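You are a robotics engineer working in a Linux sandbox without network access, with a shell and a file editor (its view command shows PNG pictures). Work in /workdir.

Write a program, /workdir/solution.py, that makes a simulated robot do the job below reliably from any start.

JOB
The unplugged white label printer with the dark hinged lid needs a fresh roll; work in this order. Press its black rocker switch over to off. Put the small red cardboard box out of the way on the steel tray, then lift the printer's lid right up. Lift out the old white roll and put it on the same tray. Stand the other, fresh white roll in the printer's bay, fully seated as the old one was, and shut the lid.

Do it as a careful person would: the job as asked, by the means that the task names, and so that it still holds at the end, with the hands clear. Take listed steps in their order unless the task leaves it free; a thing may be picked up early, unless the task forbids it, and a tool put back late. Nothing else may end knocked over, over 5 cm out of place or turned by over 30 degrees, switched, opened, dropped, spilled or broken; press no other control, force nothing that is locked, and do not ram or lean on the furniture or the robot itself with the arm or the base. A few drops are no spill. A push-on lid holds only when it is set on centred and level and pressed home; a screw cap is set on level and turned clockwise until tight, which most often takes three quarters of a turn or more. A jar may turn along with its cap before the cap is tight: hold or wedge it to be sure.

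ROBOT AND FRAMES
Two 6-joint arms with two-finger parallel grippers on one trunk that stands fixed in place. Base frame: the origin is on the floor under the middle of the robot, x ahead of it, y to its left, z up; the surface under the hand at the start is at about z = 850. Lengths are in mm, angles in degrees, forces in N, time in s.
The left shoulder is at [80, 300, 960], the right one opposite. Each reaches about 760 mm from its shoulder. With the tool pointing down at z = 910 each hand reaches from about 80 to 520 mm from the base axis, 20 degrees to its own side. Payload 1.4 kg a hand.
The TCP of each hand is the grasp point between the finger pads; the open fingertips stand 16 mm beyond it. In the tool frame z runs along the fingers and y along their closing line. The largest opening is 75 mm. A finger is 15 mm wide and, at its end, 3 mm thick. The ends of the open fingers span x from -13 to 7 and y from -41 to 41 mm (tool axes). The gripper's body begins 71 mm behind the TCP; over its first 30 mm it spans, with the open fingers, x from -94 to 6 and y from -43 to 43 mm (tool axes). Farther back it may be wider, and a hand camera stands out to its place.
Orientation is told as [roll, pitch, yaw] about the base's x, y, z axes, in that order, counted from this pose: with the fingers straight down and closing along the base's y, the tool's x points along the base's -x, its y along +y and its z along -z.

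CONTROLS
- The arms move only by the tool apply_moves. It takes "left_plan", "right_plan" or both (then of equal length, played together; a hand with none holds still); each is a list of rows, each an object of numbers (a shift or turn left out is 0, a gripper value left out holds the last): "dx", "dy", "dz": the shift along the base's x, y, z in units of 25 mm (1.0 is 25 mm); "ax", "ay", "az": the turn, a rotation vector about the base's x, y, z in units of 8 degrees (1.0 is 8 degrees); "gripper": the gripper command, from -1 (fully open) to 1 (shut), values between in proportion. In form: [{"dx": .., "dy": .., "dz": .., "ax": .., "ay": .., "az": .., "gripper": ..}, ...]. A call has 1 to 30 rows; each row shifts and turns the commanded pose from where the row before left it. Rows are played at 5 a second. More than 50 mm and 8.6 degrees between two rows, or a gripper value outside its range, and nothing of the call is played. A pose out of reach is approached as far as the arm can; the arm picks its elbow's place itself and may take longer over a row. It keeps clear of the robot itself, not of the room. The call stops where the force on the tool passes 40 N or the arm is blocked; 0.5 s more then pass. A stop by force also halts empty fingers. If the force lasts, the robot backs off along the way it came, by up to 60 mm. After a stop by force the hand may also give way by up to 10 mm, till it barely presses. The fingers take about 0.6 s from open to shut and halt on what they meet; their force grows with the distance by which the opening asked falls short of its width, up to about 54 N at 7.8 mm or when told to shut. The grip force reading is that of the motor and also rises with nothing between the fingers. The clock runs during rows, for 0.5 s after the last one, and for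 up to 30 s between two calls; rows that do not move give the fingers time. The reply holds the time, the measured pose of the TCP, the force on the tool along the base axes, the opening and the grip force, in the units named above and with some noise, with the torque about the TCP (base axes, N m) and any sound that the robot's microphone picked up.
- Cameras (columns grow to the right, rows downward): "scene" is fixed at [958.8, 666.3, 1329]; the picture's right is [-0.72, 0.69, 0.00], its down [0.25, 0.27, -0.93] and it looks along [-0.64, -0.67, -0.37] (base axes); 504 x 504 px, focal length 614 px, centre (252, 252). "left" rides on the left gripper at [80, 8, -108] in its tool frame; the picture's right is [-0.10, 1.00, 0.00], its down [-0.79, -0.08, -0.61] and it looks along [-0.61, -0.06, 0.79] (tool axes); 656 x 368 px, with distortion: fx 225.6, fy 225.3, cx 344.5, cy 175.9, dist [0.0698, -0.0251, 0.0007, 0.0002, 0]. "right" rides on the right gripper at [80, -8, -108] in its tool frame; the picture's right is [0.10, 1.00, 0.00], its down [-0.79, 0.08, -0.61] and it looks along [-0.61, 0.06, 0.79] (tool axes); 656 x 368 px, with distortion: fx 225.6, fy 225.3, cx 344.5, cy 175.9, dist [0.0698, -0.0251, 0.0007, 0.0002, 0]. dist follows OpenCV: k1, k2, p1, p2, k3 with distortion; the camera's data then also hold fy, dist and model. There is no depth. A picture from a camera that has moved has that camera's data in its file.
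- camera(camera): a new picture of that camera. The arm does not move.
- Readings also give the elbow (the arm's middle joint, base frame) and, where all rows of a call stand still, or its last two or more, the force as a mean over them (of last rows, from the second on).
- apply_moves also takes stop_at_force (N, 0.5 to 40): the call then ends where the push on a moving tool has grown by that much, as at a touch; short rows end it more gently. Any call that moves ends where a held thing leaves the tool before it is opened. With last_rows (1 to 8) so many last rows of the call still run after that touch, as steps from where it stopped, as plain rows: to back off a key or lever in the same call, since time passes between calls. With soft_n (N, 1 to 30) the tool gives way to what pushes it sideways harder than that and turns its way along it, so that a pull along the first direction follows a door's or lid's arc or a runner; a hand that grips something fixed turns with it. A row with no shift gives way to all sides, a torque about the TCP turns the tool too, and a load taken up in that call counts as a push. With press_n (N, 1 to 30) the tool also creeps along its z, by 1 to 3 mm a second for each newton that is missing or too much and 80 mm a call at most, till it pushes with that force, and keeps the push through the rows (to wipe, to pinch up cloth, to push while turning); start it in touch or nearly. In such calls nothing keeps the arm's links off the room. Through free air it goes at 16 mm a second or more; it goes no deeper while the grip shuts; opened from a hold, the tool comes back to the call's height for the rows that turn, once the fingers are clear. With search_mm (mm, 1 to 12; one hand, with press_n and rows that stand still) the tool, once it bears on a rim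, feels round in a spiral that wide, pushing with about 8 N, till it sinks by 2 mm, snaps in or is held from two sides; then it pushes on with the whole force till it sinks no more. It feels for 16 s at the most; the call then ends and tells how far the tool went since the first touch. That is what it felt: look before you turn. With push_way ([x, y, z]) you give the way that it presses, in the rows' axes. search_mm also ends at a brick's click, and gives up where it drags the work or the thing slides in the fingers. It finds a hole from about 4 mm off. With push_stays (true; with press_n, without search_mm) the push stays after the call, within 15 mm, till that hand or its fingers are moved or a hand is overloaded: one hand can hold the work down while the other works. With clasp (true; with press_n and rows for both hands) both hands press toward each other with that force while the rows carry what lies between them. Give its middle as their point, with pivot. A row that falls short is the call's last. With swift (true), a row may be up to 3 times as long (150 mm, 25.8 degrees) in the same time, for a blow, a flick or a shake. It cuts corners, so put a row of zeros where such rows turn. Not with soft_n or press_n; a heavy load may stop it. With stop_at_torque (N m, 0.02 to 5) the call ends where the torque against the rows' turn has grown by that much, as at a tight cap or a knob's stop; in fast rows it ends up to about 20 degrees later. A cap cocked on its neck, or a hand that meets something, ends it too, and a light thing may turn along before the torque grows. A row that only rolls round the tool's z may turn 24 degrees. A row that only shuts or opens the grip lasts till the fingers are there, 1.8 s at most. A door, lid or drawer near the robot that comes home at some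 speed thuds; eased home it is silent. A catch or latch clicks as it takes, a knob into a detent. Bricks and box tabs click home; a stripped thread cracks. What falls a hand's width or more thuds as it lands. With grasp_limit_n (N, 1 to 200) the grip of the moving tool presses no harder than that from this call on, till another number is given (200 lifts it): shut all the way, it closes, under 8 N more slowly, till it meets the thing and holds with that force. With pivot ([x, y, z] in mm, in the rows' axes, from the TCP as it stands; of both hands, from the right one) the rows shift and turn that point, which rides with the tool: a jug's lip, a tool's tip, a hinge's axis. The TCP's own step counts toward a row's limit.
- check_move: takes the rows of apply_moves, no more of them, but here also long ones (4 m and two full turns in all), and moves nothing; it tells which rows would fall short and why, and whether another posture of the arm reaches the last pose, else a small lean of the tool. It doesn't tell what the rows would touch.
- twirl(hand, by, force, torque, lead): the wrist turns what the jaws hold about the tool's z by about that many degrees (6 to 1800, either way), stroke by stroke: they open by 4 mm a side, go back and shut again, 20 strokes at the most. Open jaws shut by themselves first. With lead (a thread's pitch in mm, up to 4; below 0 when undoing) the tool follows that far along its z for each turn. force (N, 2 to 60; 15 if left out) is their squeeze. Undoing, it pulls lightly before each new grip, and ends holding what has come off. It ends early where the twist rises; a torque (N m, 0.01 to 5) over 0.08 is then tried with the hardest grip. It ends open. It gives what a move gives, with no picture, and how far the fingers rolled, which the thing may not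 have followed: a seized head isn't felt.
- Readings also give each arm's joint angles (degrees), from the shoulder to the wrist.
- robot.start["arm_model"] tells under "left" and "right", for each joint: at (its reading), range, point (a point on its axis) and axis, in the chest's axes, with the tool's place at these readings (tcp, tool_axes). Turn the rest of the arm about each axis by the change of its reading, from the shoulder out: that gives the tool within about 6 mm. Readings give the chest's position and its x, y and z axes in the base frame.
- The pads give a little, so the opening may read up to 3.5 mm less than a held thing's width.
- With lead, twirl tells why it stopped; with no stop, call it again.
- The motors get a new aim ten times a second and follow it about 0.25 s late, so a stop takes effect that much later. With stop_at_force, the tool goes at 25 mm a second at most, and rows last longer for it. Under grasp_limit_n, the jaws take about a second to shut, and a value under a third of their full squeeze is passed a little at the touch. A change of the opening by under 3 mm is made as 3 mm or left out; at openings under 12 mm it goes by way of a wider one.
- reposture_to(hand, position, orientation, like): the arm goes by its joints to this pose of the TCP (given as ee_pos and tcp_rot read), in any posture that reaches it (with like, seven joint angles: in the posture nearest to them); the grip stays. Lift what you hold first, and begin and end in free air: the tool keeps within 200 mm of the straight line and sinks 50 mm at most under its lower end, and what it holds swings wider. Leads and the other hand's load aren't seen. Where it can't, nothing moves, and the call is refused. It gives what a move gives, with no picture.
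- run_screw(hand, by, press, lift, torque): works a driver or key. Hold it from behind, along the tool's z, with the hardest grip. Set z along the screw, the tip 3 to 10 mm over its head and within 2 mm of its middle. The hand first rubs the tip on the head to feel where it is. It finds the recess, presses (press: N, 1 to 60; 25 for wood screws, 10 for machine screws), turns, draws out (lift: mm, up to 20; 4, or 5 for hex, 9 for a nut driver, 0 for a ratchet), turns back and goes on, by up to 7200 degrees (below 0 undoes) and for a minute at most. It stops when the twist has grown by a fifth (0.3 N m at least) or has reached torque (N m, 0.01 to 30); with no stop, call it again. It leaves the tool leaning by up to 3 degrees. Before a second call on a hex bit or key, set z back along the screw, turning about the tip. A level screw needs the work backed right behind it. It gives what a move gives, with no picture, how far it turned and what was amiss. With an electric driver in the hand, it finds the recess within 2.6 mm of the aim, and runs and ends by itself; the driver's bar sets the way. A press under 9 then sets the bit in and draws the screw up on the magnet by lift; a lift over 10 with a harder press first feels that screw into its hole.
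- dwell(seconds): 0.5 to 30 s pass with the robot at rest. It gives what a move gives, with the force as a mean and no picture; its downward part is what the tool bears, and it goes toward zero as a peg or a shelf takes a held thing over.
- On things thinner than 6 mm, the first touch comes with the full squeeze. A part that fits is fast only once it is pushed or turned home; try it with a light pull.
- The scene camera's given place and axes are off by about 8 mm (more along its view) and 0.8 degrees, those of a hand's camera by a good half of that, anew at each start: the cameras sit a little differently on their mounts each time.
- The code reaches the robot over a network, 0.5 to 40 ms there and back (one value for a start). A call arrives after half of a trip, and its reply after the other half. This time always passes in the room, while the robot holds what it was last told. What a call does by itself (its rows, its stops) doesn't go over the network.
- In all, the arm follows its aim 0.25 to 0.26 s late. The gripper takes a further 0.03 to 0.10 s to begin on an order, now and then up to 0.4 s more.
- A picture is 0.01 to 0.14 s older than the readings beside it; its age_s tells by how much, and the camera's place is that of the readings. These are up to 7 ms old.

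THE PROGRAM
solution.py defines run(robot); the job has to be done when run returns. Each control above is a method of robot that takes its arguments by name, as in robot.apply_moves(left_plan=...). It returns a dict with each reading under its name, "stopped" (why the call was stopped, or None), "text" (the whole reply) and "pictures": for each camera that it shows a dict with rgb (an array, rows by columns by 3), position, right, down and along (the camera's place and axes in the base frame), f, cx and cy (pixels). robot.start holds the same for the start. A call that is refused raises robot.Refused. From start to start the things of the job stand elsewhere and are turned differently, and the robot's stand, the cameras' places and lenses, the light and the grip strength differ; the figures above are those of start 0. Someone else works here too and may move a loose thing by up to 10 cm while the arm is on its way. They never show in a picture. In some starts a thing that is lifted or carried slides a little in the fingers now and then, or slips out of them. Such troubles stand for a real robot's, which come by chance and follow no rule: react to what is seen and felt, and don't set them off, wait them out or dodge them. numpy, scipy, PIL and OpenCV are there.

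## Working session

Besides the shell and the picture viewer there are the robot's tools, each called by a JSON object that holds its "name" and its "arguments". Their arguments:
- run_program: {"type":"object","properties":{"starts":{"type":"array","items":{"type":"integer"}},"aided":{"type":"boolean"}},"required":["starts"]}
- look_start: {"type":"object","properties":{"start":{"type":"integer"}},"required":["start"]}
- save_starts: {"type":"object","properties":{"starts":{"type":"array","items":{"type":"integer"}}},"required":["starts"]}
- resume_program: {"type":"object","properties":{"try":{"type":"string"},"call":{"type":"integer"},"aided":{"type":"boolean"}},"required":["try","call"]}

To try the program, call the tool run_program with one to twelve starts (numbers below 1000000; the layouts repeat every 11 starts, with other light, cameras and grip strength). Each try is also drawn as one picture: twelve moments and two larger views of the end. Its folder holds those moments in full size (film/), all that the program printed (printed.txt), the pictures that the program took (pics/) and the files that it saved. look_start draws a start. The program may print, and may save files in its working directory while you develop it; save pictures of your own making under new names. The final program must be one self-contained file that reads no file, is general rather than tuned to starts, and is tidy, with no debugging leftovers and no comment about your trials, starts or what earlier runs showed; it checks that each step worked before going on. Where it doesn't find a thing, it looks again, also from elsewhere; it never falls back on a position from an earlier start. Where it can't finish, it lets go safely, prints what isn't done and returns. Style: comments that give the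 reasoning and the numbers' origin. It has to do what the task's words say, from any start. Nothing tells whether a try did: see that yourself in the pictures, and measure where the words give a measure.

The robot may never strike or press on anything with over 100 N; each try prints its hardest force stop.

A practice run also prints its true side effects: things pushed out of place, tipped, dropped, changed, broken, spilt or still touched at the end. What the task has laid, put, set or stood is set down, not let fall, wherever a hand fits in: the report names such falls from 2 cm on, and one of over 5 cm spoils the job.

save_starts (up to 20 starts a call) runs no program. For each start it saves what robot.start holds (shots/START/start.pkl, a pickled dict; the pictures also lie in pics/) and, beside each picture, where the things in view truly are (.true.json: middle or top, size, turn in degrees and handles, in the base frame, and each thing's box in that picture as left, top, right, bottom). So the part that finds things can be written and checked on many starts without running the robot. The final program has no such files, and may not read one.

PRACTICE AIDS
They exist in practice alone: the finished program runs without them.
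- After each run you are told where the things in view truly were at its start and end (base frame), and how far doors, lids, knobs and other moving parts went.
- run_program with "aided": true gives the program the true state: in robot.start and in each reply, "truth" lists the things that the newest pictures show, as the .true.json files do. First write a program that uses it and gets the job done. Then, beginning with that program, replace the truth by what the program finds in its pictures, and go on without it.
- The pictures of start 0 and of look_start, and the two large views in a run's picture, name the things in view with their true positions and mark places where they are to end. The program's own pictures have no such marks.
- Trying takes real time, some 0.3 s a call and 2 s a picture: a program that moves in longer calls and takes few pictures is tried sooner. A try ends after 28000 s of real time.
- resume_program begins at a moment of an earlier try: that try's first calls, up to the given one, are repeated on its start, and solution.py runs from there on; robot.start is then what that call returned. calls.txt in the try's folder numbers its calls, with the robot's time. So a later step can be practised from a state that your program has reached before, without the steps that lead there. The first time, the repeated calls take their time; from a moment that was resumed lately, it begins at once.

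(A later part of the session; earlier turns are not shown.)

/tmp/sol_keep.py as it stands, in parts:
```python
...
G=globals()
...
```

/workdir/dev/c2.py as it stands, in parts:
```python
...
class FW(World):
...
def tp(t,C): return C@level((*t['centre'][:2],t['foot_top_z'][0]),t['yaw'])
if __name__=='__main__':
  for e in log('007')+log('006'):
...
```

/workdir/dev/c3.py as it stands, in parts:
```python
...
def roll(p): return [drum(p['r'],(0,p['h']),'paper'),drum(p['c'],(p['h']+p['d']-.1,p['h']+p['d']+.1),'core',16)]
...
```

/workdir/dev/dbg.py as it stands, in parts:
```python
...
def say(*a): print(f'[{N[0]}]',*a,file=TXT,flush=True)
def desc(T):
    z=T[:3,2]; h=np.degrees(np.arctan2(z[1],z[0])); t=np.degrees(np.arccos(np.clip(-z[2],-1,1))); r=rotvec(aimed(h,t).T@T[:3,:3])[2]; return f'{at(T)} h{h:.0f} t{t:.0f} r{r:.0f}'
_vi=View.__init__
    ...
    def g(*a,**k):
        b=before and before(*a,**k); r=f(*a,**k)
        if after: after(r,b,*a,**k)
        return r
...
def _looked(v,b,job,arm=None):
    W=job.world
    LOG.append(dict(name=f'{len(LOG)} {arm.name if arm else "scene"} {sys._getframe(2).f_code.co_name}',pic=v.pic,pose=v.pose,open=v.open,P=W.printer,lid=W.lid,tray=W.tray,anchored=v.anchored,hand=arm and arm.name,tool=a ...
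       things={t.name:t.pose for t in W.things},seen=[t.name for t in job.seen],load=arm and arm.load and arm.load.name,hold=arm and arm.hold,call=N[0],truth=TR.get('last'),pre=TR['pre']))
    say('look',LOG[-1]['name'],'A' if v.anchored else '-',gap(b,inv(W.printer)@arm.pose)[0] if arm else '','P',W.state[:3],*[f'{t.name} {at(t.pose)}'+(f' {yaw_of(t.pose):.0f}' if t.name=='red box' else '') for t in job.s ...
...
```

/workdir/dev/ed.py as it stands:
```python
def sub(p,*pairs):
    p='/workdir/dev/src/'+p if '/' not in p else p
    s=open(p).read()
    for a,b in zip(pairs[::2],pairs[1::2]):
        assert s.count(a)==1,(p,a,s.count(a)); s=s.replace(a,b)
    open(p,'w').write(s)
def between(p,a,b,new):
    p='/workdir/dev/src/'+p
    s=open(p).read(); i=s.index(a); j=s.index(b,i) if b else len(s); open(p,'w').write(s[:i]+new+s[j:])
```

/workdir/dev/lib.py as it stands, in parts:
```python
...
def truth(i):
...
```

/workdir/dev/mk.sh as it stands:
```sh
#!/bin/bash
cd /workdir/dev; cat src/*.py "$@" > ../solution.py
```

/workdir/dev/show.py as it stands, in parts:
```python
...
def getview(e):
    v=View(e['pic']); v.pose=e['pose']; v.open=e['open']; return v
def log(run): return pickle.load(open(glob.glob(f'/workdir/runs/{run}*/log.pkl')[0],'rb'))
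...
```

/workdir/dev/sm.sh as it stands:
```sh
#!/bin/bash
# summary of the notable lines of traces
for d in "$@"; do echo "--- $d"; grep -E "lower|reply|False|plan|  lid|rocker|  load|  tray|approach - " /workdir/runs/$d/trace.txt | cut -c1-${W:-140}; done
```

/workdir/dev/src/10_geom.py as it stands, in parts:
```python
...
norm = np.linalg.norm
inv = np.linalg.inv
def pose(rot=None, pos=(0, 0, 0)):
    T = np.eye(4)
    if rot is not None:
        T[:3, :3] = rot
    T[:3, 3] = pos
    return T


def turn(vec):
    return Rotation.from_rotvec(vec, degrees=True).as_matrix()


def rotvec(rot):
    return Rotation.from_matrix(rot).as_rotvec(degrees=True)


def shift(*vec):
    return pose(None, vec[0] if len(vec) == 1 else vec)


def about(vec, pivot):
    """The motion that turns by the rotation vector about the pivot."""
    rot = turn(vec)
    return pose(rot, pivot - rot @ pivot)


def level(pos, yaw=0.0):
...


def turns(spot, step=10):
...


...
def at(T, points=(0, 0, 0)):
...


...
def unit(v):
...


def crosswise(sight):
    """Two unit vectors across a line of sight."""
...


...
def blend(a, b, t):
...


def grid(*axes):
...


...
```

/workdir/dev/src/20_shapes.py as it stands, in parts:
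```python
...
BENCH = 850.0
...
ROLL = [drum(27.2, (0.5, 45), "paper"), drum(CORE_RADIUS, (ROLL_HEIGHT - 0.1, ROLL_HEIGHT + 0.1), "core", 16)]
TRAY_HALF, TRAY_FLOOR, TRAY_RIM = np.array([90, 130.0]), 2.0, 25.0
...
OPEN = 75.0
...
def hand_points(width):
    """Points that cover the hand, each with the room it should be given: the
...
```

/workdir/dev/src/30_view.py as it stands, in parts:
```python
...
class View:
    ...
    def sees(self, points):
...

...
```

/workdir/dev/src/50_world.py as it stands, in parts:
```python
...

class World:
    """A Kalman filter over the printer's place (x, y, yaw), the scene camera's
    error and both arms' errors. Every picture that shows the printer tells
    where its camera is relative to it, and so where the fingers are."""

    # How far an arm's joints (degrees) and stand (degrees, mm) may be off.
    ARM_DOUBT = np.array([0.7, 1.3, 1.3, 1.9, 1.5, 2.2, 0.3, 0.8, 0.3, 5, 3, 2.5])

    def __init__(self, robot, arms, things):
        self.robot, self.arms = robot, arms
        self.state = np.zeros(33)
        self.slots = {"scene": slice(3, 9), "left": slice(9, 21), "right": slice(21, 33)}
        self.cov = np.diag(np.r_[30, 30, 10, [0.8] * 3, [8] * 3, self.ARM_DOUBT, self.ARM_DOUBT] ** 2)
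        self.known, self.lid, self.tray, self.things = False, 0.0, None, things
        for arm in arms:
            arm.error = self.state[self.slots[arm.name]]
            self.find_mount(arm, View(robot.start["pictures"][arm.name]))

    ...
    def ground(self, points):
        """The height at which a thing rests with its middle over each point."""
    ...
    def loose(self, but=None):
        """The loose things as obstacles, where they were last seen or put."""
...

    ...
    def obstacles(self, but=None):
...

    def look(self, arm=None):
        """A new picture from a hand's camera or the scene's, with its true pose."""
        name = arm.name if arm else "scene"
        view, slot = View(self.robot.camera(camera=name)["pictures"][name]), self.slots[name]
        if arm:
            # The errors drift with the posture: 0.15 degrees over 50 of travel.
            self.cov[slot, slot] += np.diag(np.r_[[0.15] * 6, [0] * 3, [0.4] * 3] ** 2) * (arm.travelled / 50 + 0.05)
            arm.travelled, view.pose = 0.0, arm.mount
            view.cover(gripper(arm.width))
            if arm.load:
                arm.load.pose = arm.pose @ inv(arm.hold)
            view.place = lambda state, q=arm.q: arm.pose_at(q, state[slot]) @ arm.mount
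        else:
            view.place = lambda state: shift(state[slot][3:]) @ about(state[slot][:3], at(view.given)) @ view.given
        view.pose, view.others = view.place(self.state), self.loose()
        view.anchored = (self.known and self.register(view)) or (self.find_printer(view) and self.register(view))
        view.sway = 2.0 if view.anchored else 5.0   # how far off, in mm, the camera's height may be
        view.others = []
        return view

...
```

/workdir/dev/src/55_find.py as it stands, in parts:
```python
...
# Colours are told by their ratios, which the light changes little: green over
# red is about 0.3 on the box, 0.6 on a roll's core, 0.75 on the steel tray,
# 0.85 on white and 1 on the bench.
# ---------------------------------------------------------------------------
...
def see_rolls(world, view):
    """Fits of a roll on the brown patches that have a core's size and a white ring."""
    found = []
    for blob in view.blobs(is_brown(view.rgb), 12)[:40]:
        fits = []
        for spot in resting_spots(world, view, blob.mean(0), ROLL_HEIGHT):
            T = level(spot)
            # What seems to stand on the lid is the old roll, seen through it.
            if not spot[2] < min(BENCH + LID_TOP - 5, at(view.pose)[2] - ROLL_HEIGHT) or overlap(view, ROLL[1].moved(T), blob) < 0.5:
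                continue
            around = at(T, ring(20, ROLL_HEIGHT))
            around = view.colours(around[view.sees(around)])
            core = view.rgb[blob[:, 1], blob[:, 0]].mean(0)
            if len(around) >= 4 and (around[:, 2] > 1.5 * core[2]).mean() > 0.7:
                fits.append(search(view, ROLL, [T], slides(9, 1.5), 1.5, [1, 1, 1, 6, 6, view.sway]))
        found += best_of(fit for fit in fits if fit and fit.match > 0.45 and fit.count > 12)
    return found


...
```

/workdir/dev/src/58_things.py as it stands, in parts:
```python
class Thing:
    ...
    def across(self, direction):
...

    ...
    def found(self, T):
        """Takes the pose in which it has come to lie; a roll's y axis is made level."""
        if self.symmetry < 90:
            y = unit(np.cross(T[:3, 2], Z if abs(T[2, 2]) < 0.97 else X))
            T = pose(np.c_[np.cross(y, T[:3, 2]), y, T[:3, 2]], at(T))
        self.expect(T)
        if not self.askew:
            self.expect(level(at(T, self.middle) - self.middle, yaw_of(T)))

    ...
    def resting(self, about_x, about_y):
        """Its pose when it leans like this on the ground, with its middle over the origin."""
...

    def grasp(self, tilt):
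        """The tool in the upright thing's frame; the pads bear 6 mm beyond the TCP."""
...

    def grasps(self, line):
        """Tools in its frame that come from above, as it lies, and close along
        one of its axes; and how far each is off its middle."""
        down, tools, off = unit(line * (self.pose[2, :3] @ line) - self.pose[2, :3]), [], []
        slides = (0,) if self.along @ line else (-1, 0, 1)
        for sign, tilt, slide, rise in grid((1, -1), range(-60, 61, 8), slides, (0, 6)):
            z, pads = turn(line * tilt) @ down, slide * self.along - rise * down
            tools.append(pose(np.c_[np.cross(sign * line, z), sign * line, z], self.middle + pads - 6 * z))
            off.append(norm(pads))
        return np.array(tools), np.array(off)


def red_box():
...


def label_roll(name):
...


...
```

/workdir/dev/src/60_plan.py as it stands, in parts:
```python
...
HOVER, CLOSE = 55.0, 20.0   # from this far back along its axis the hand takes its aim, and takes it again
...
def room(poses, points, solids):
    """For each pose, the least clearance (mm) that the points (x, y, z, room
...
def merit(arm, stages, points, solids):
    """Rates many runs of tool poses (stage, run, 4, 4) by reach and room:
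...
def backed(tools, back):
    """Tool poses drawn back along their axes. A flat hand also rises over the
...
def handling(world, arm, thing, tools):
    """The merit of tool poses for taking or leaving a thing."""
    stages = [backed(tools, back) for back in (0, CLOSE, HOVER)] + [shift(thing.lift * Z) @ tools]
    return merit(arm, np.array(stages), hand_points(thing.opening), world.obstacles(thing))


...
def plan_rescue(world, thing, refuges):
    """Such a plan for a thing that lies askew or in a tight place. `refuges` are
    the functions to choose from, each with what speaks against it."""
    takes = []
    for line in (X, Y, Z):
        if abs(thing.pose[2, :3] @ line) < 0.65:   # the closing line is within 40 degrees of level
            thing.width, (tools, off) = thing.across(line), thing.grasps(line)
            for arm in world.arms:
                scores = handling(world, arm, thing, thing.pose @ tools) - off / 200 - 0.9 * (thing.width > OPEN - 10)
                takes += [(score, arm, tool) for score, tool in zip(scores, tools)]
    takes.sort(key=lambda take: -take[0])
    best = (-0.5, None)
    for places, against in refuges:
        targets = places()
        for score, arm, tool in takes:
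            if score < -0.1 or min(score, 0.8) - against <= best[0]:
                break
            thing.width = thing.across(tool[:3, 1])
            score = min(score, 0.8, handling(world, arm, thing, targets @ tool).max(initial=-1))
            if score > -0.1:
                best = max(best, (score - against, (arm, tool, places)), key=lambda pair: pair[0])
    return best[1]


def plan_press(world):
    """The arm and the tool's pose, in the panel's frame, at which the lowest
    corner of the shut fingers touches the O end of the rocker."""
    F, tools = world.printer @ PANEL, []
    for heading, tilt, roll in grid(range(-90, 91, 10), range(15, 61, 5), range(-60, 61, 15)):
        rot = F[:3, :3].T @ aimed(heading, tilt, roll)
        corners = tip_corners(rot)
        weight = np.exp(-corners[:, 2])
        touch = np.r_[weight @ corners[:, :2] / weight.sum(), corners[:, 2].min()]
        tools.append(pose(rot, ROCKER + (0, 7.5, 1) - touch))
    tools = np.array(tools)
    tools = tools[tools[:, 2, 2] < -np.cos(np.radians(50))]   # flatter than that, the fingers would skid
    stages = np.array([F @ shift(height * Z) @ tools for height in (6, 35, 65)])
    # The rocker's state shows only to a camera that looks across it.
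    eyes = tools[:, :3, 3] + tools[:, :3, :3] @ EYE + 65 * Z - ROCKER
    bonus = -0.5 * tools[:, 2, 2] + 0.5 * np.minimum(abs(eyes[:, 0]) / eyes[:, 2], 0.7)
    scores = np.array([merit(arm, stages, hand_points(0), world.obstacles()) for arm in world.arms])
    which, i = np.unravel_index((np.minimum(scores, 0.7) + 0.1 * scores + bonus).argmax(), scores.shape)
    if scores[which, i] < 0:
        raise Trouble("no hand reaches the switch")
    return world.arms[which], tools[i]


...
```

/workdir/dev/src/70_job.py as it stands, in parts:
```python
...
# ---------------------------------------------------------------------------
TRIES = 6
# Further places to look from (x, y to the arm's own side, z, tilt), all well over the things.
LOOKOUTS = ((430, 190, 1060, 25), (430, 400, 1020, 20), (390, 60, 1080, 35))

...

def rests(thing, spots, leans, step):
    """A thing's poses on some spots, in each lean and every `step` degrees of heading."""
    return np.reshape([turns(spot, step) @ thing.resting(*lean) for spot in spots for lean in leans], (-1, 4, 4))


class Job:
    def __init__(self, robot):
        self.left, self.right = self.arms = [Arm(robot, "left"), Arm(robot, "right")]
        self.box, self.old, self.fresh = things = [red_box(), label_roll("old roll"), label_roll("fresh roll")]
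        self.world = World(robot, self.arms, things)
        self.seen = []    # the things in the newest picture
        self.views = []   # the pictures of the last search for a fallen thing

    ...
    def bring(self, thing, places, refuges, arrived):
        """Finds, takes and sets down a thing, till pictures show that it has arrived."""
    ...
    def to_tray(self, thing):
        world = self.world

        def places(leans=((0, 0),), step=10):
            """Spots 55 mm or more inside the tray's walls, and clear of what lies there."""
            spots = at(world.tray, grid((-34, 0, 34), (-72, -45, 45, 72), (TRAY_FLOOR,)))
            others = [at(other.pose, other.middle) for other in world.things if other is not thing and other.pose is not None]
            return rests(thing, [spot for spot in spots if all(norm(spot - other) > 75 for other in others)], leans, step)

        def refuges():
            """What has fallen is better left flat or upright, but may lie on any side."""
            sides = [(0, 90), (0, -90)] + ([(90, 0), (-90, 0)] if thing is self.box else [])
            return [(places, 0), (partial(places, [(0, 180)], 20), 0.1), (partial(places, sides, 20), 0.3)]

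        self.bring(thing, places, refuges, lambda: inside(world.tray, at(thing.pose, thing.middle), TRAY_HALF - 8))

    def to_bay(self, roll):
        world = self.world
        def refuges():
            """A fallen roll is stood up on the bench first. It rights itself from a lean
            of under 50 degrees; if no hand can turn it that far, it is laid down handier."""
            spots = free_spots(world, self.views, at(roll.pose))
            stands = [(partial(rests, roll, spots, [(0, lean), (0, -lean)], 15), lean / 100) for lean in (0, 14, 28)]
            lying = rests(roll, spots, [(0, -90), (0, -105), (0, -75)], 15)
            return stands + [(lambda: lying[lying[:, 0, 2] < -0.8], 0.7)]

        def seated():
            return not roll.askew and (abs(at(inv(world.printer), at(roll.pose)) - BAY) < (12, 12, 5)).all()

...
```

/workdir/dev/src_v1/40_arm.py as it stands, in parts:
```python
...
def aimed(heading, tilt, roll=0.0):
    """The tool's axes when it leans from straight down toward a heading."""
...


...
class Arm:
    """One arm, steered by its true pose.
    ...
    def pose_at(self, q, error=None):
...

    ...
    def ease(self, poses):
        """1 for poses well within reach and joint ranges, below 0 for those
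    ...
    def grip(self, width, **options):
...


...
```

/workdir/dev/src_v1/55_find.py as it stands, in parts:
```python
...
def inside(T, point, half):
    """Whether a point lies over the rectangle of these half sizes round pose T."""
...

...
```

```bash
cd /workdir/dev; cat > /tmp/e.py <<'E'
import sys; sys.path.insert(0,'/workdir/dev')
from ed import *
sub('50_world.py','''        view.pose, view.others = view.place(self.state), self.loose()
''','''        view.pose = view.place(self.state)
        if name not in self.balances:
            self.balances[name] = balance(view)
        view.rgb *= self.balances[name]
        view.others = self.loose()
''','''        self.known, self.lid, self.tray, self.things = False, 0.0, None, things
''','''        self.known, self.lid, self.tray, self.things, self.balances = False, 0.0, None, things, {}
''','''class World:''','''def balance(view):
    """Gains for R, G and B that take out a camera's cast, which is up to a
    tenth. They give the bench, the greenest large thing in view, its usual colour."""
    spots = grid(range(450, 651, 10), range(-500, 501, 10), (BENCH,))
    colours = view.colours(spots[view.sees(spots)]) + 1
    colours = colours[np.argsort(colours[:, 0] / colours[:, 1])[:len(colours) // 3]]
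    return np.clip((1, 0.97, 0.49) / np.median(colours / colours[:, :1], 0), 0.8, 1.25)


class World:''')
sub('55_find.py','0.85 on white and 1 on the bench','0.85 on white and 0.97 on the bench')
sub('/workdir/dev/dbg.py','pic=v.pic,','pic={**v.pic,"rgb":np.clip(v.rgb,0,255).astype(np.uint8)},')
E
python3 /tmp/e.py; cat > t_cast.py <<'E'
from show import *
A=[]
for f in sorted(glob.glob('/workdir/runs/01[2-6]*/log.pkl')):
    L=pickle.load(open(f,'rb'))
    for e in L[:3]: A.append(balance(getview(e)))
A=np.array(A); np.set_printoptions(precision=3); print(np.percentile(A,(0,2,5,25,50,75,95,98,100),axis=0))
E
python3 t_cast.py
cat > t_resc.py <<'E'
from c2 import *
import sys
class A(Arm):
    def __init__(s,name): s.name=name; s.side=1 if name=='left' else -1; s.error=np.zeros(12); s.load=None
def desc(T):
    z=T[:3,2]; h=np.degrees(np.arctan2(z[1],z[0])); t=np.degrees(np.arccos(-z[2])); r=rotvec(aimed(h,t).T@T[:3,:3])[2]; return f'h{h:.0f} t{t:.0f} r{r:.0f}'
class J(Job):
    def __init__(s,P,lid,tray,fresh):
        s.world=W=FW(P,lid); W.arms=s.arms=[A('left'),A('right')]; W.tray=tray; W.things=s.box,s.old,s.fresh=[red_box(),label_roll('old roll'),label_roll('fresh roll')]
        s.fresh.pose=fresh; s.views=[]
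    def find(s,th): pass
    def pick(s,arm,th,g):
        th.width=th.across(g[:3,1]); s.g=g; s.out.append(f'{arm.name} {desc(th.pose@g)} ax{np.abs(g[:3,1]).argmax()} {handling(s.world,arm,th,(th.pose@g)[None])[0]:.2f}'); return True
    def put(s,arm,th,targets):
        c=targets(); m=handling(s.world,arm,th,c@s.g); T=c[m.argmax()]; lean=np.degrees(np.arccos(min(1,T[2,2])))
        s.out.append(f'-> {at(T,th.middle).round()} lean {lean:.0f} {desc(T@s.g)} {m.max():.2f} |')
        if th.shape is ROLL:
            c=at(T,th.middle); k=round(lean/90)*90; z=T[:3,2]
            T=level((*c[:2],s.world.ground(c[None])[0]),np.degrees(np.arctan2(z[1],z[0])))@th.resting(0,k)
        th.found(T); return True
    def go(s,th):
        s.out=[]; t0=time.time()
        try: s.to_bay(th) if th is s.fresh else s.to_tray(th)
        except Trouble as t: s.out.append('FAIL')
        return ' '.join(s.out)+f' {time.time()-t0:.0f}s'
import lib
def fs(world,views,near):
    spots=grid((at(world.printer)[0]-70,),range(-480,481,60),(850,)); spots=spots[~inside(world.printer,spots,(200,160))&~inside(world.tray,spots,TRAY_HALF+55)]
    return spots[np.argsort(norm(spots-near,axis=1))[:5]]
lib.free_spots=fs
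if __name__=='__main__':
  if sys.argv[1]=='real':
    for f in sorted(glob.glob('/tmp/fallen_*.pkl')):
        P,lid,tray,name,T,fr=pickle.load(open(f,'rb')); j=J(P,lid,tray,fr); th=j.box if name=='red box' else j.old; th.pose=T; print(f[12:-4],name,j.go(th),flush=True)
        if th is j.old: j=J(P,lid,tray,T); print('     as fresh',j.go(j.fresh),flush=True)
    tr=truth(7); j=J(tr['P'],0,level((*tr['steel tray']['centre'][:2],850),tr['steel tray']['yaw']),None); j.box.pose=level((413,131,850),-106); print('s7',j.go(j.box))
  else:
    rng=np.random.default_rng(int(sys.argv[1]))
    for i in range(11):
        tr=truth(i); j=J(tr['P'],100,level((*tr['steel tray']['centre'][:2],850),tr['steel tray']['yaw']),None)
        c=np.array(tr['fresh']['centre']); c[:2]+=rng.uniform(-40,40,2); c[2]=850; c[1]=min(c[1],at(tr['P'])[1]-145); yaw=rng.uniform(-180,180); k=180 if i%5==4 else 90
        j.fresh.found(level(c,yaw)@j.fresh.resting(0,k)); print(i,c[:2].round(),round(yaw),k,j.go(j.fresh),flush=True)
E
(python3 t_resc.py real > /tmp/a.txt 2>&1 & python3 t_resc.py 1 > /tmp/b.txt 2>&1; wait); cat /tmp/a.txt /tmp/b.txt
```

```text
[[1.    0.94  0.882]
 [1.    0.943 0.892]
 [1.    0.955 0.917]
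 [1.    0.982 0.966]
 [1.    0.995 0.992]
 [1.    1.005 1.009]
 [1.    1.035 1.058]
 [1.    1.069 1.108]
 [1.    1.129 1.209]]
015_start100 old roll left h-1 t52 r-0 ax1 0.54 -> [497. 204. 874.] lean 180 h-80 t39 r180 1.03 | 5s
     as fresh right h87 t44 r-2 ax2 0.63 -> [ 407. -480.  882.] lean 28 h-42 t70 r-70 0.57 | right h-25 t30 r-0 ax1 1.12 -> [477. -35. 932.] lean 0 h45 t30 r0 1.07 | 3s
016_start0 red box left h-38 t52 r-1 ax2 0.93 -> [461. 321. 869.] lean 90 h0 t51 r0 1.09 | 1s
016_start2 red box right h-2 t26 r-137 ax0 1.00 -> [442. 115. 861.] lean 0 h-10 t33 r-180 0.09 | 0s
016_start3 old roll FAIL 0s
     as fresh FAIL 0s
016_start6 old roll left h1 t44 r-0 ax1 1.06 -> [507. 250. 874.] lean 0 h-80 t47 r-180 0.84 | 1s
     as fresh right h1 t52 r-0 ax1 1.05 -> [ 498. -300.  872.] lean 0 h75 t39 r-180 1.03 | right h0 t42 r0 ax1 1.12 -> [568. -32. 932.] lean 0 h25 t42 r-0 1.06 | 2s
016_start9 red box FAIL 0s
s7 left h-106 t30 r0 ax1 0.98 -> [499. 299. 861.] lean 0 h0 t30 r0 1.09 | 5s
0 [ 516. -185.] -128 90 right h52 t52 r-0 ax1 1.04 -> [ 450. -360.  872.] lean 0 h75 t38 r-180 1.04 | right h-10 t38 r0 ax1 1.12 -> [520.  15. 932.] lean 0 h35 t38 r0 1.06 | 3s
1 [ 618. -320.] -28 90 right h62 t44 r180 ax2 0.56 -> [ 400. -360.  877.] lean 90 h-90 t44 r180 1.02 | right h-0 t52 r0 ax1 1.08 -> [ 400. -360.  872.] lean 0 h75 t38 r-180 1.04 | right h-10 t34 r0 ax1 1.12 -> [470. -35. 932.] lean 0 h35 t34 r0 1.07 | 4s
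2 [ 619. -306.] 18 90 FAIL 1s
3 [ 519. -263.] 14 90 right h-76 t20 r-180 ax2 0.47 -> [ 450. -480.  882.] lean 28 h-22 t64 r-100 0.65 | right h-25 t34 r-0 ax1 1.12 -> [520. -35. 932.] lean 0 h35 t34 r-0 1.07 | 4s
4 [ 563. -311.] -71 180 FAIL 1s
5 [ 563. -357.] -35 90 right h55 t20 r180 ax2 0.70 -> [ 450. -480.  882.] lean 28 h-23 t64 r100 0.65 | right h-25 t30 r-0 ax1 1.12 -> [520. -85. 932.] lean 0 h45 t30 r0 1.06 | 5s
6 [ 562. -292.] 90 90 right h0 t20 r0 ax2 1.11 -> [ 500. -420.  882.] lean 28 h-22 t64 r80 0.61 | right h-15 t42 r0 ax1 1.12 -> [570. -35. 932.] lean 0 h25 t42 r-0 1.06 | 2s
7 [ 520. -269.] 173 90 right h-7 t52 r-0 ax1 1.08 -> [ 400. -360.  872.] lean 0 h75 t38 r-180 1.04 | right h-10 t34 r0 ax1 1.12 -> [470.  15. 932.] lean 0 h40 t34 r0 1.07 | 2s
8 [ 592. -185.] 15 90 FAIL 1s
9 [ 597. -370.] 169 180 FAIL 1s
10 [ 638. -205.] 44 90 FAIL 0s
```

```bash
cd /workdir/dev; cat > t_dbg.py <<'E'
from t_resc import *
for r in ['016_start3','016_start9']:
    P,lid,tray,name,T,fr=pickle.load(open(f'/tmp/fallen_{r}.pkl','rb')); j=J(P,lid,tray,fr); th=j.box if name=='red box' else j.old; th.pose=T; W=j.world
    print(r,at(inv(P)@T,th.middle),(T[:3,:3]*10).round(1).tolist())
    for line in (X,Y,Z):
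        if abs(T[2,:3]@line)<.65:
            th.width=th.across(line); G,off=th.grasps(line)
            for arm in W.arms:
                m=handling(W,arm,th,T@G); e=arm.ease(np.array([backed(T@G,b) for b in (0,HOVER)])).min(0)
                for i in np.argsort(-m)[:2]:
                    print('  ',line,arm.name,desc(T@G[i]),round(m[i],2),round(e[i],2),off[i].round(),[round(float(room((T@G[i])[None],hand_points(th.opening),[s])[0])) for s in W.obstacles(th)])
E
python3 t_dbg.py
```

```text
016_start3 [-10.9  60.1  93.4] [[-8.8, -0.2, 4.7], [0.1, -10.0, -0.1], [4.7, 0.0, 8.8]]
   [1. 0. 0.] left h-106 t64 r148 -1.1 -1.02 16.0 [15, 35, -8, 39, 39, 39, 39, -30, -5, 39, 14, 14, 39, -19, 39]
   [1. 0. 0.] left h-106 t64 r148 -1.12 -1.03 10.0 [10, 34, -11, 34, 34, 34, 34, -29, -6, 34, 9, 9, 34, -24, 34]
   [1. 0. 0.] right h104 t64 r-148 -1.07 -0.65 6.0 [-20, -10, -15, 7, 13, -4, -7, 31, 31, 31, 31, 31, 31, 31, 31]
   [1. 0. 0.] right h104 t64 r-148 -1.07 -0.8 10.0 [-17, -6, -13, 9, 12, -3, -5, 32, 34, 34, 34, 34, 34, 34, 34]
   [0. 1. 0.] left h-1 t60 r0 -0.23 0.94 6.0 [32, 16, 8, 60, 60, 60, 31, -6, 10, 60, 60, 60, 60, 18, 60]
   [0. 1. 0.] left h-1 t52 r0 -0.33 0.95 5.0 [23, 9, -1, 71, 71, 71, 26, -7, 9, 71, 71, 71, 71, 11, 71]
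   [0. 1. 0.] right h-1 t60 r0 -0.23 0.95 6.0 [32, 16, 8, 60, 60, 60, 31, -6, 10, 60, 60, 60, 60, 18, 60]
   [0. 1. 0.] right h-1 t52 r0 -0.33 0.95 5.0 [23, 9, -1, 71, 71, 71, 26, -7, 9, 71, 71, 71, 71, 11, 71]
016_start9 [ -7.6 133.   32.9] [[-8.8, -4.5, 1.6], [1.6, 0.4, 9.9], [-4.5, 8.9, 0.4]]
   [1. 0. 0.] left h40 t38 r133 -1.07 -0.67 0.0 [-12, -9, -18, 5, 5, 5, 5, -27, -9, 5, 5, 5, 5, -28, 5]
   [1. 0. 0.] left h40 t38 r133 -1.07 -0.74 6.0 [-9, -8, -14, 10, 10, 10, 10, -30, -9, 10, 10, 10, 10, -23, 10]
   [1. 0. 0.] right h-1 t27 r-82 -1.07 -0.52 0.0 [6, 6, 6, 6, 6, 6, 6, 0, 6, 6, 6, 6, 6, -29, 6]
   [1. 0. 0.] right h-1 t27 r-82 -1.07 -0.55 6.0 [11, 11, 11, 11, 11, 11, 11, 3, 11, 11, 11, 11, 11, -23, 11]
   [0. 0. 1.] left h-7 t52 r3 -0.33 0.97 20.0 [0, 9, 3, 9, 9, 9, 9, -7, 9, 9, 9, 9, 9, 9, 9]
   [0. 0. 1.] left h-7 t52 r3 -0.33 0.97 22.0 [-2, 3, 3, 3, 3, 3, 3, -7, 3, 3, 3, 3, 3, 3, 3]
   [0. 0. 1.] right h-7 t52 r3 -0.33 0.93 20.0 [0, 9, 3, 9, 9, 9, 9, -7, 9, 9, 9, 9, 9, 9, 9]
   [0. 0. 1.] right h-7 t52 r3 -0.33 0.93 22.0 [-2, 3, 3, 3, 3, 3, 3, -7, 3, 3, 3, 3, 3, 3, 3]
```

```bash
cd /workdir/dev; cat > /tmp/e.py <<'E'
import sys; sys.path.insert(0,'/workdir/dev')
from ed import *
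sub('58_things.py','''unit(np.cross(T[:3, 2], Z if abs(T[2, 2]) < 0.97 else X))''','''crosswise(T[:3, 2])[0]''',
'''        """Tools in its frame that come from above, as it lies, and close along
        one of its axes; and how far each is off its middle."""''','''        """Tools in its frame that come from above, as it lies, and close along
        a line of its own; and how far each is off its middle."""''',
'slides = (0,) if self.along @ line else','slides = (0,) if abs(self.along @ line) > 1 else')
sub('60_plan.py','''    return merit(arm, np.array(stages), hand_points(thing.opening), world.obstacles(thing))''',
'''    scores = merit(arm, np.array(stages), hand_points(thing.opening), world.obstacles(thing))
    return np.where(abs(tools[:, 2, 1]) < 0.6, scores, -1.2)   # neither finger may be under the thing''')
between('60_plan.py','    takes = []\n','def plan_press','''    takes = []
    for line in [Z, *turns(0 * Z, int(np.clip(thing.symmetry, 30, 90)))[:, :3, 1]]:
        if line @ (X / 9 + Y + Z) > 0 and abs(thing.pose[2, :3] @ line) < 0.6:   # grasps() tries both ways round
            thing.width, (tools, off) = thing.across(line), thing.grasps(line)
            for arm in world.arms:
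                scores = handling(world, arm, thing, thing.pose @ tools) - off / 200 - 0.9 * (thing.width > OPEN - 10)
                takes += [(score, arm, tool) for score, tool in zip(scores, tools) if score > -0.5]
    takes.sort(key=lambda take: -take[0])
    best = (-np.inf, None)
    for places, against in refuges:
        targets = places()
        for take, arm, tool in takes:
            if min(take, 0.8) - against <= best[0]:
                break
            thing.width = thing.across(tool[:3, 1])
            leave = handling(world, arm, thing, targets @ tool).max(initial=-1)
            if leave > 0:
                best = max(best, (min(take, leave, 0.8) - against, (arm, tool, places)), key=lambda pair: pair[0])
    return best[1]


''')
sub('60_plan.py','''    for line in [Z, *turns(0 * Z, int(np.clip(thing.symmetry, 30, 90)))[:, :3, 1]]:
        if line @ (X / 9 + Y + Z) > 0 and abs(thing.pose[2, :3] @ line) < 0.6:   # grasps() tries both ways round
''','''    for line in [Z] + [turn(Z * angle) @ Y for angle in range(0, 180, np.clip(thing.symmetry, 30, 90))]:
        if abs(thing.pose[2, :3] @ line) < 0.6:
''')
between('70_job.py','''            """What has fallen is''','''        self.bring(thing, places''','''            """What has fallen is better left flat or upright, but may lie on any side."""
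            tiers = [[(0, 180)], [(0, -20), (0, 20), (0, 160), (0, 200)], grid((0,), (-110, -90, -70, 70, 90, 110))]
            if thing is self.box:
                tiers += [grid((-90, 90), (0, 180)), grid((-90, 90), (-20, 20, 160, 200))]
            return [(places, 0)] + [(partial(places, leans, 20), 0.1 * i + 0.1) for i, leans in enumerate(tiers)]

''')
between('70_job.py','''            lying = rests(roll''','''        def seated''','''            lying = rests(roll, spots, [(0, -90)], 15)
            handy = np.max([handling(world, arm, roll, lying @ roll.grasp(-40)) for arm in self.arms], 0) > 0.5
            spins = turns(0 * Z, 180) @ np.array([about(Y * lean, roll.middle) for lean in (0, -15, 15)])[:, None]
            return stands + [(lambda: (lying[handy][:, None, None] @ spins).reshape(-1, 4, 4), 0.7)]

''')
E
python3 /tmp/e.py; (python3 t_resc.py real > /tmp/a.txt 2>&1 & python3 t_resc.py 1 > /tmp/b.txt 2>&1; wait); cat /tmp/a.txt /tmp/b.txt
```

```text
015_start100 old roll right h-1 t28 r-0 ax1 0.74 -> [425. 195. 885.] lean 70 h40 t47 r-0 1.10 | 10s
     as fresh right h-1 t28 r-0 ax1 0.74 -> [ 407. -300.  877.] lean 105 h105 t12 r0 0.99 | right h-75 t44 r-0 ax1 1.02 -> [ 407. -360.  872.] lean 0 h-90 t46 r-180 1.02 | right h-10 t34 r0 ax1 1.12 -> [477. -35. 932.] lean 0 h35 t34 r-0 1.07 | 12s
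016_start0 red box left h-38 t52 r-1 ax2 0.93 -> [471. 232. 887.] lean 90 h-90 t39 r180 1.00 | 3s
016_start2 red box right h-2 t26 r-137 ax0 1.00 -> [442. 115. 861.] lean 0 h-10 t33 r180 0.09 | 0s
016_start3 old roll right h79 t49 r33 ax0 0.73 -> [488. 212. 874.] lean 0 h50 t59 r0 0.98 | 2s
     as fresh right h40 t46 r19 ax1 1.08 -> [ 447. -480.  878.] lean 14 h-26 t57 r8 1.12 | right h-25 t34 r-0 ax1 1.12 -> [516. -34. 932.] lean 0 h40 t34 r0 1.07 | 3s
016_start6 old roll left h1 t44 r-0 ax1 1.06 -> [507. 250. 874.] lean 0 h-80 t47 r-180 0.84 | 2s
     as fresh right h1 t52 r-0 ax1 1.05 -> [ 498. -300.  872.] lean 0 h75 t39 r-180 1.03 | right h0 t42 r0 ax1 1.12 -> [568. -32. 932.] lean 0 h25 t42 r-0 1.06 | 2s
016_start9 red box left h-7 t52 r3 ax2 -0.33 -> [490. 304. 887.] lean 90 h-70 t65 r180 0.12 | 2s
s7 left h-106 t30 r0 ax1 0.98 -> [499. 299. 861.] lean 0 h0 t30 r0 1.09 | 5s
0 [ 516. -185.] -128 90 right h52 t52 r0 ax1 1.04 -> [ 450. -360.  872.] lean 0 h75 t38 r-180 1.04 | right h-10 t38 r0 ax1 1.12 -> [520.  15. 932.] lean 0 h35 t38 r0 1.06 | 2s
1 [ 618. -320.] -28 90 right h-28 t36 r-0 ax1 1.09 -> [ 400. -480.  877.] lean 105 h75 t21 r0 0.61 | right h-105 t44 r180 ax1 1.01 -> [ 400. -300.  872.] lean 0 h-0 t46 r0 1.11 | right h0 t34 r0 ax1 1.12 -> [470. -35. 932.] lean 0 h35 t34 r0 1.07 | 9s
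2 [ 619. -306.] 18 90 right h18 t28 r0 ax1 0.65 -> [ 450. -300.  877.] lean 105 h-105 t13 r-0 0.68 | right h75 t44 r-180 ax1 1.01 -> [ 450. -300.  872.] lean 0 h-0 t46 r0 1.11 | right h0 t34 r0 ax1 1.12 -> [520. -85. 932.] lean 0 h35 t34 r0 1.07 | 7s
3 [ 519. -263.] 14 90 right h14 t12 r0 ax1 1.11 -> [ 450. -420.  877.] lean 105 h60 t3 r180 1.07 | right h60 t44 r-180 ax1 1.01 -> [ 450. -300.  872.] lean 0 h-0 t46 r0 1.11 | right h0 t34 r0 ax1 1.12 -> [520. -35. 932.] lean 0 h35 t34 r0 1.07 | 12s
4 [ 563. -311.] -71 180 right h30 t44 r-0 ax1 1.08 -> [ 450. -420.  877.] lean 105 h57 t40 r131 0.81 | right h-90 t44 r180 ax1 1.01 -> [ 450. -300.  872.] lean 0 h-0 t46 r0 1.11 | right h0 t34 r0 ax1 1.12 -> [520. -85. 932.] lean 0 h35 t34 r0 1.07 | 10s
5 [ 563. -357.] -35 90 right h55 t36 r-0 ax2 1.05 -> [ 450. -420.  877.] lean 90 h-30 t36 r-0 1.10 | right h60 t44 r-180 ax1 1.01 -> [ 450. -300.  872.] lean 0 h-0 t46 r0 1.11 | right h0 t34 r0 ax1 1.12 -> [520. -85. 932.] lean 0 h35 t34 r0 1.07 | 11s
6 [ 562. -292.] 90 90 right h-47 t40 r51 ax1 0.99 -> [ 500. -300.  878.] lean 14 h70 t50 r171 0.81 | right h0 t42 r0 ax1 1.12 -> [570. -35. 932.] lean 0 h25 t42 r-0 1.06 | 7s
7 [ 520. -269.] 173 90 right h-7 t52 r-0 ax1 1.08 -> [ 400. -360.  872.] lean 0 h75 t38 r-180 1.04 | right h-10 t34 r0 ax1 1.12 -> [470.  15. 932.] lean 0 h40 t34 r0 1.07 | 2s
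8 [ 592. -185.] 15 90 right h15 t36 r0 ax1 1.12 -> [ 400. -240.  877.] lean 105 h105 t21 r0 1.05 | right h-40 t46 r-136 ax1 1.00 -> [ 400. -300.  872.] lean 0 h0 t54 r0 1.10 | right h0 t34 r0 ax1 1.12 -> [470.  15. 932.] lean 0 h40 t34 r0 1.07 | 10s
9 [ 597. -370.] 169 180 right h-30 t44 r-0 ax1 1.09 -> [ 450. -420.  877.] lean 105 h-87 t40 r-131 0.81 | right h60 t44 r-180 ax1 1.01 -> [ 450. -300.  872.] lean 0 h-0 t46 r0 1.11 | right h0 t34 r0 ax1 1.12 -> [520. -35. 932.] lean 0 h35 t34 r0 1.07 | 9s
10 [ 638. -205.] 44 90 right h-9 t36 r-59 ax1 0.30 -> [ 450. -300.  877.] lean 105 h29 t29 r-85 0.34 | right h-75 t44 r180 ax1 1.01 -> [ 450. -300.  872.] lean 0 h-0 t46 r0 1.11 | right h0 t38 r0 ax1 1.12 -> [520.  15. 932.] lean 0 h35 t38 r-0 1.06 | 9s
```

```bash
cd /workdir/dev; cat > /tmp/e.py <<'E'
import sys; sys.path.insert(0,'/workdir/dev')
from ed import *
between('70_job.py','''            """What has fallen is''','''        self.bring(thing, places''','''            """What has fallen is better left flat or upright, but may lie on its side, and may tip onto that."""
            flat = np.array([(0, 0), (0, 180)])
            side = grid((-90, 90), (0, 180)) if thing is self.box else flat + (0, 90)
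            return [(partial(places, np.r_[leans + (0, tip), leans - (0, tip)], 20), against + tip / 150)
                    for leans, against in ((flat[:1], 0), (flat[1:], 0.05), (side, 0.3)) for tip in (0, 15, 30)]

''')
sub('70_job.py','''def rests(thing, spots, leans, step):
    """A thing's poses on some spots, in each lean and every `step` degrees of heading."""
    return np.reshape([turns(spot, step) @ thing.resting(*lean) for spot in spots for lean in leans], (-1, 4, 4))
''','''def rests(thing, spots, leans, tip=0):
    """A thing's poses on some spots: in each lean, tipped from it to either side, at every heading."""
    leans = [thing.resting(a, b + c) for a, b in leans for c in {-tip, tip}]
    return np.reshape([turns(spot, 10) @ lean for spot in spots for lean in leans], (-1, 4, 4))
''','''def places(leans=((0, 0),), step=10):''','''def places(leans=UPRIGHT, tip=0):''','for other in others)], leans, step)','for other in others)], leans, tip)',
'''            flat = np.array([(0, 0), (0, 180)])
            side = grid((-90, 90), (0, 180)) if thing is self.box else flat + (0, 90)
            return [(partial(places, np.r_[leans + (0, tip), leans - (0, tip)], 20), against + tip / 150)
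                    for leans, against in ((flat[:1], 0), (flat[1:], 0.05), (side, 0.3)) for tip in (0, 15, 30)]
''','''            side = grid((-90, 90), (0, 180)) if thing is self.box else [(0, -90), (0, 90)]
            return [(partial(places, leans, tip), against + tip / 150)
                    for leans, against in ((UPRIGHT, 0), ([(0, 180)], 0.05), (side, 0.3)) for tip in (0, 15, 30)]
''','''partial(rests, roll, spots, [(0, lean), (0, -lean)], 15), lean / 100) for lean in (0, 14, 28)]''','''partial(rests, roll, spots, UPRIGHT, tip), tip / 100) for tip in (0, 14, 28)]''',
'rests(roll, spots, [(0, -90)], 15)','rests(roll, spots, [(0, -90)])',
'''TRIES = 6
''','''TRIES = 6
UPRIGHT = [(0, 0)]
''')
E
python3 /tmp/e.py; cat > drop.py <<'E'


# ---- practice only: let go of the load somewhere on the way ----
RNG=[None]; DROPS={}; MOST={'red box':1,'old roll':1,'fresh roll':1}; SKIP_SWITCH=True; TOPPLE=0.7; FAR=(5,120)
_play=Arm.play
def play(arm,path,width=None,free=True,**k):
    f=sys._getframe(1)
    if RNG[0] is None: RNG[0]=np.random.default_rng(int(abs(arm.robot.start['pictures']['scene']['rgb'].astype(int).sum())))
    if arm.load and f.f_code.co_name=='travel' and DROPS.get(arm.load.name,0)<MOST[arm.load.name] and len(path)>8:
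        pts=np.array([at(arm.pose_at(q)) for q in path]); s=np.r_[0,np.cumsum(norm(np.diff(pts,axis=0),axis=1))]
        if s[-1]>100:
            DROPS[arm.load.name]=DROPS.get(arm.load.name,0)+1; w=arm.load.opening; R=RNG[0]
            if 'roll' in arm.load.name and R.random()<TOPPLE:
                solids=f.f_locals['solids']; c=at(arm.pose@inv(arm.hold),arm.load.middle)
                for _ in range(300):
                    a=R.uniform(0,6.28); T=shift(0,0,R.uniform(8,30))@about(np.array([np.cos(a),np.sin(a),R.uniform(-.5,.5)])*R.uniform(55,85),c)@arm.pose
                    way=np.array([blend(arm.pose,T,t) for t in np.linspace(.2,1,6)])
                    if arm.ease(way).min()>0.2 and room(way,hand_points(75),solids).min()>0 and abs(T[2,1])<.4:
                        arm.line(T); arm.grip(75); arm.line(T@shift(-45*Z)); arm.grip(20); say('TOPPLE',arm.load.name); return False
            n=int(np.searchsorted(s,R.uniform(FAR[0],min(0.75*s[-1],FAR[1]))))
            _send=arm.send
            def send(rows,**o):
                rows=[dict(r) for r in rows]
                for r in rows[n:]: r['gripper']=float(1-2*w/OPEN)
                return _send(rows,**o)
            arm.send=send; _play(arm,path[:n+3],free=False); del arm.send
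            arm.grip(20); say('DROP',arm.load.name,pts[min(n,len(pts)-1)]); return False
    return _play(arm,path,width,free,**k)
Arm.play=play
if SKIP_SWITCH: Job.switch_off=lambda job:None
E
sed -i 's/lower|reply|False|plan|/DROP|TOPPLE|fallen|lower|reply|False|plan|/' sm.sh
python3 t_resc.py real; ./mk.sh dbg.py drop.py
```

```text
015_start100 old roll left h-1 t52 r-0 ax1 0.54 -> [497. 204. 874.] lean 180 h-80 t39 r180 1.03 | 42s
     as fresh right h-1 t28 r-0 ax1 0.74 -> [ 407. -480.  877.] lean 105 h-130 t12 r0 0.80 | right h50 t44 r-180 ax1 1.01 -> [ 407. -300.  872.] lean 0 h-0 t46 r0 1.11 | right h0 t34 r0 ax1 1.12 -> [477. -35. 932.] lean 0 h35 t34 r0 1.07 | 11s
016_start0 red box left h-38 t52 r-1 ax2 0.93 -> [471. 232. 869.] lean 90 h-10 t51 r0 1.10 | 10s
016_start2 red box right h-2 t26 r-137 ax0 1.00 -> [442. 115. 861.] lean 0 h-10 t33 r180 0.09 | 0s
016_start3 old roll right h40 t46 r19 ax1 1.08 -> [457. 227. 881.] lean 15 h54 t56 r9 1.11 | 3s
     as fresh right h40 t46 r19 ax1 1.08 -> [ 447. -480.  878.] lean 14 h-26 t57 r8 1.12 | right h-25 t34 r-0 ax1 1.12 -> [516. -34. 932.] lean 0 h40 t34 r0 1.07 | 3s
016_start6 old roll left h1 t44 r-0 ax1 1.06 -> [507. 250. 874.] lean 0 h-80 t47 r-180 0.84 | 2s
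     as fresh right h1 t52 r-0 ax1 1.05 -> [ 498. -360.  872.] lean 0 h70 t39 r180 1.03 | right h-10 t42 r0 ax1 1.12 -> [568. -32. 932.] lean 0 h25 t42 r0 1.06 | 2s
016_start9 red box left h-7 t52 r3 ax2 -0.33 -> [558. 304. 869.] lean 90 h-0 t25 r-0 1.12 | 6s
s7 left h-106 t30 r0 ax1 0.98 -> [499. 299. 861.] lean 0 h0 t30 r0 1.09 | 6s
```

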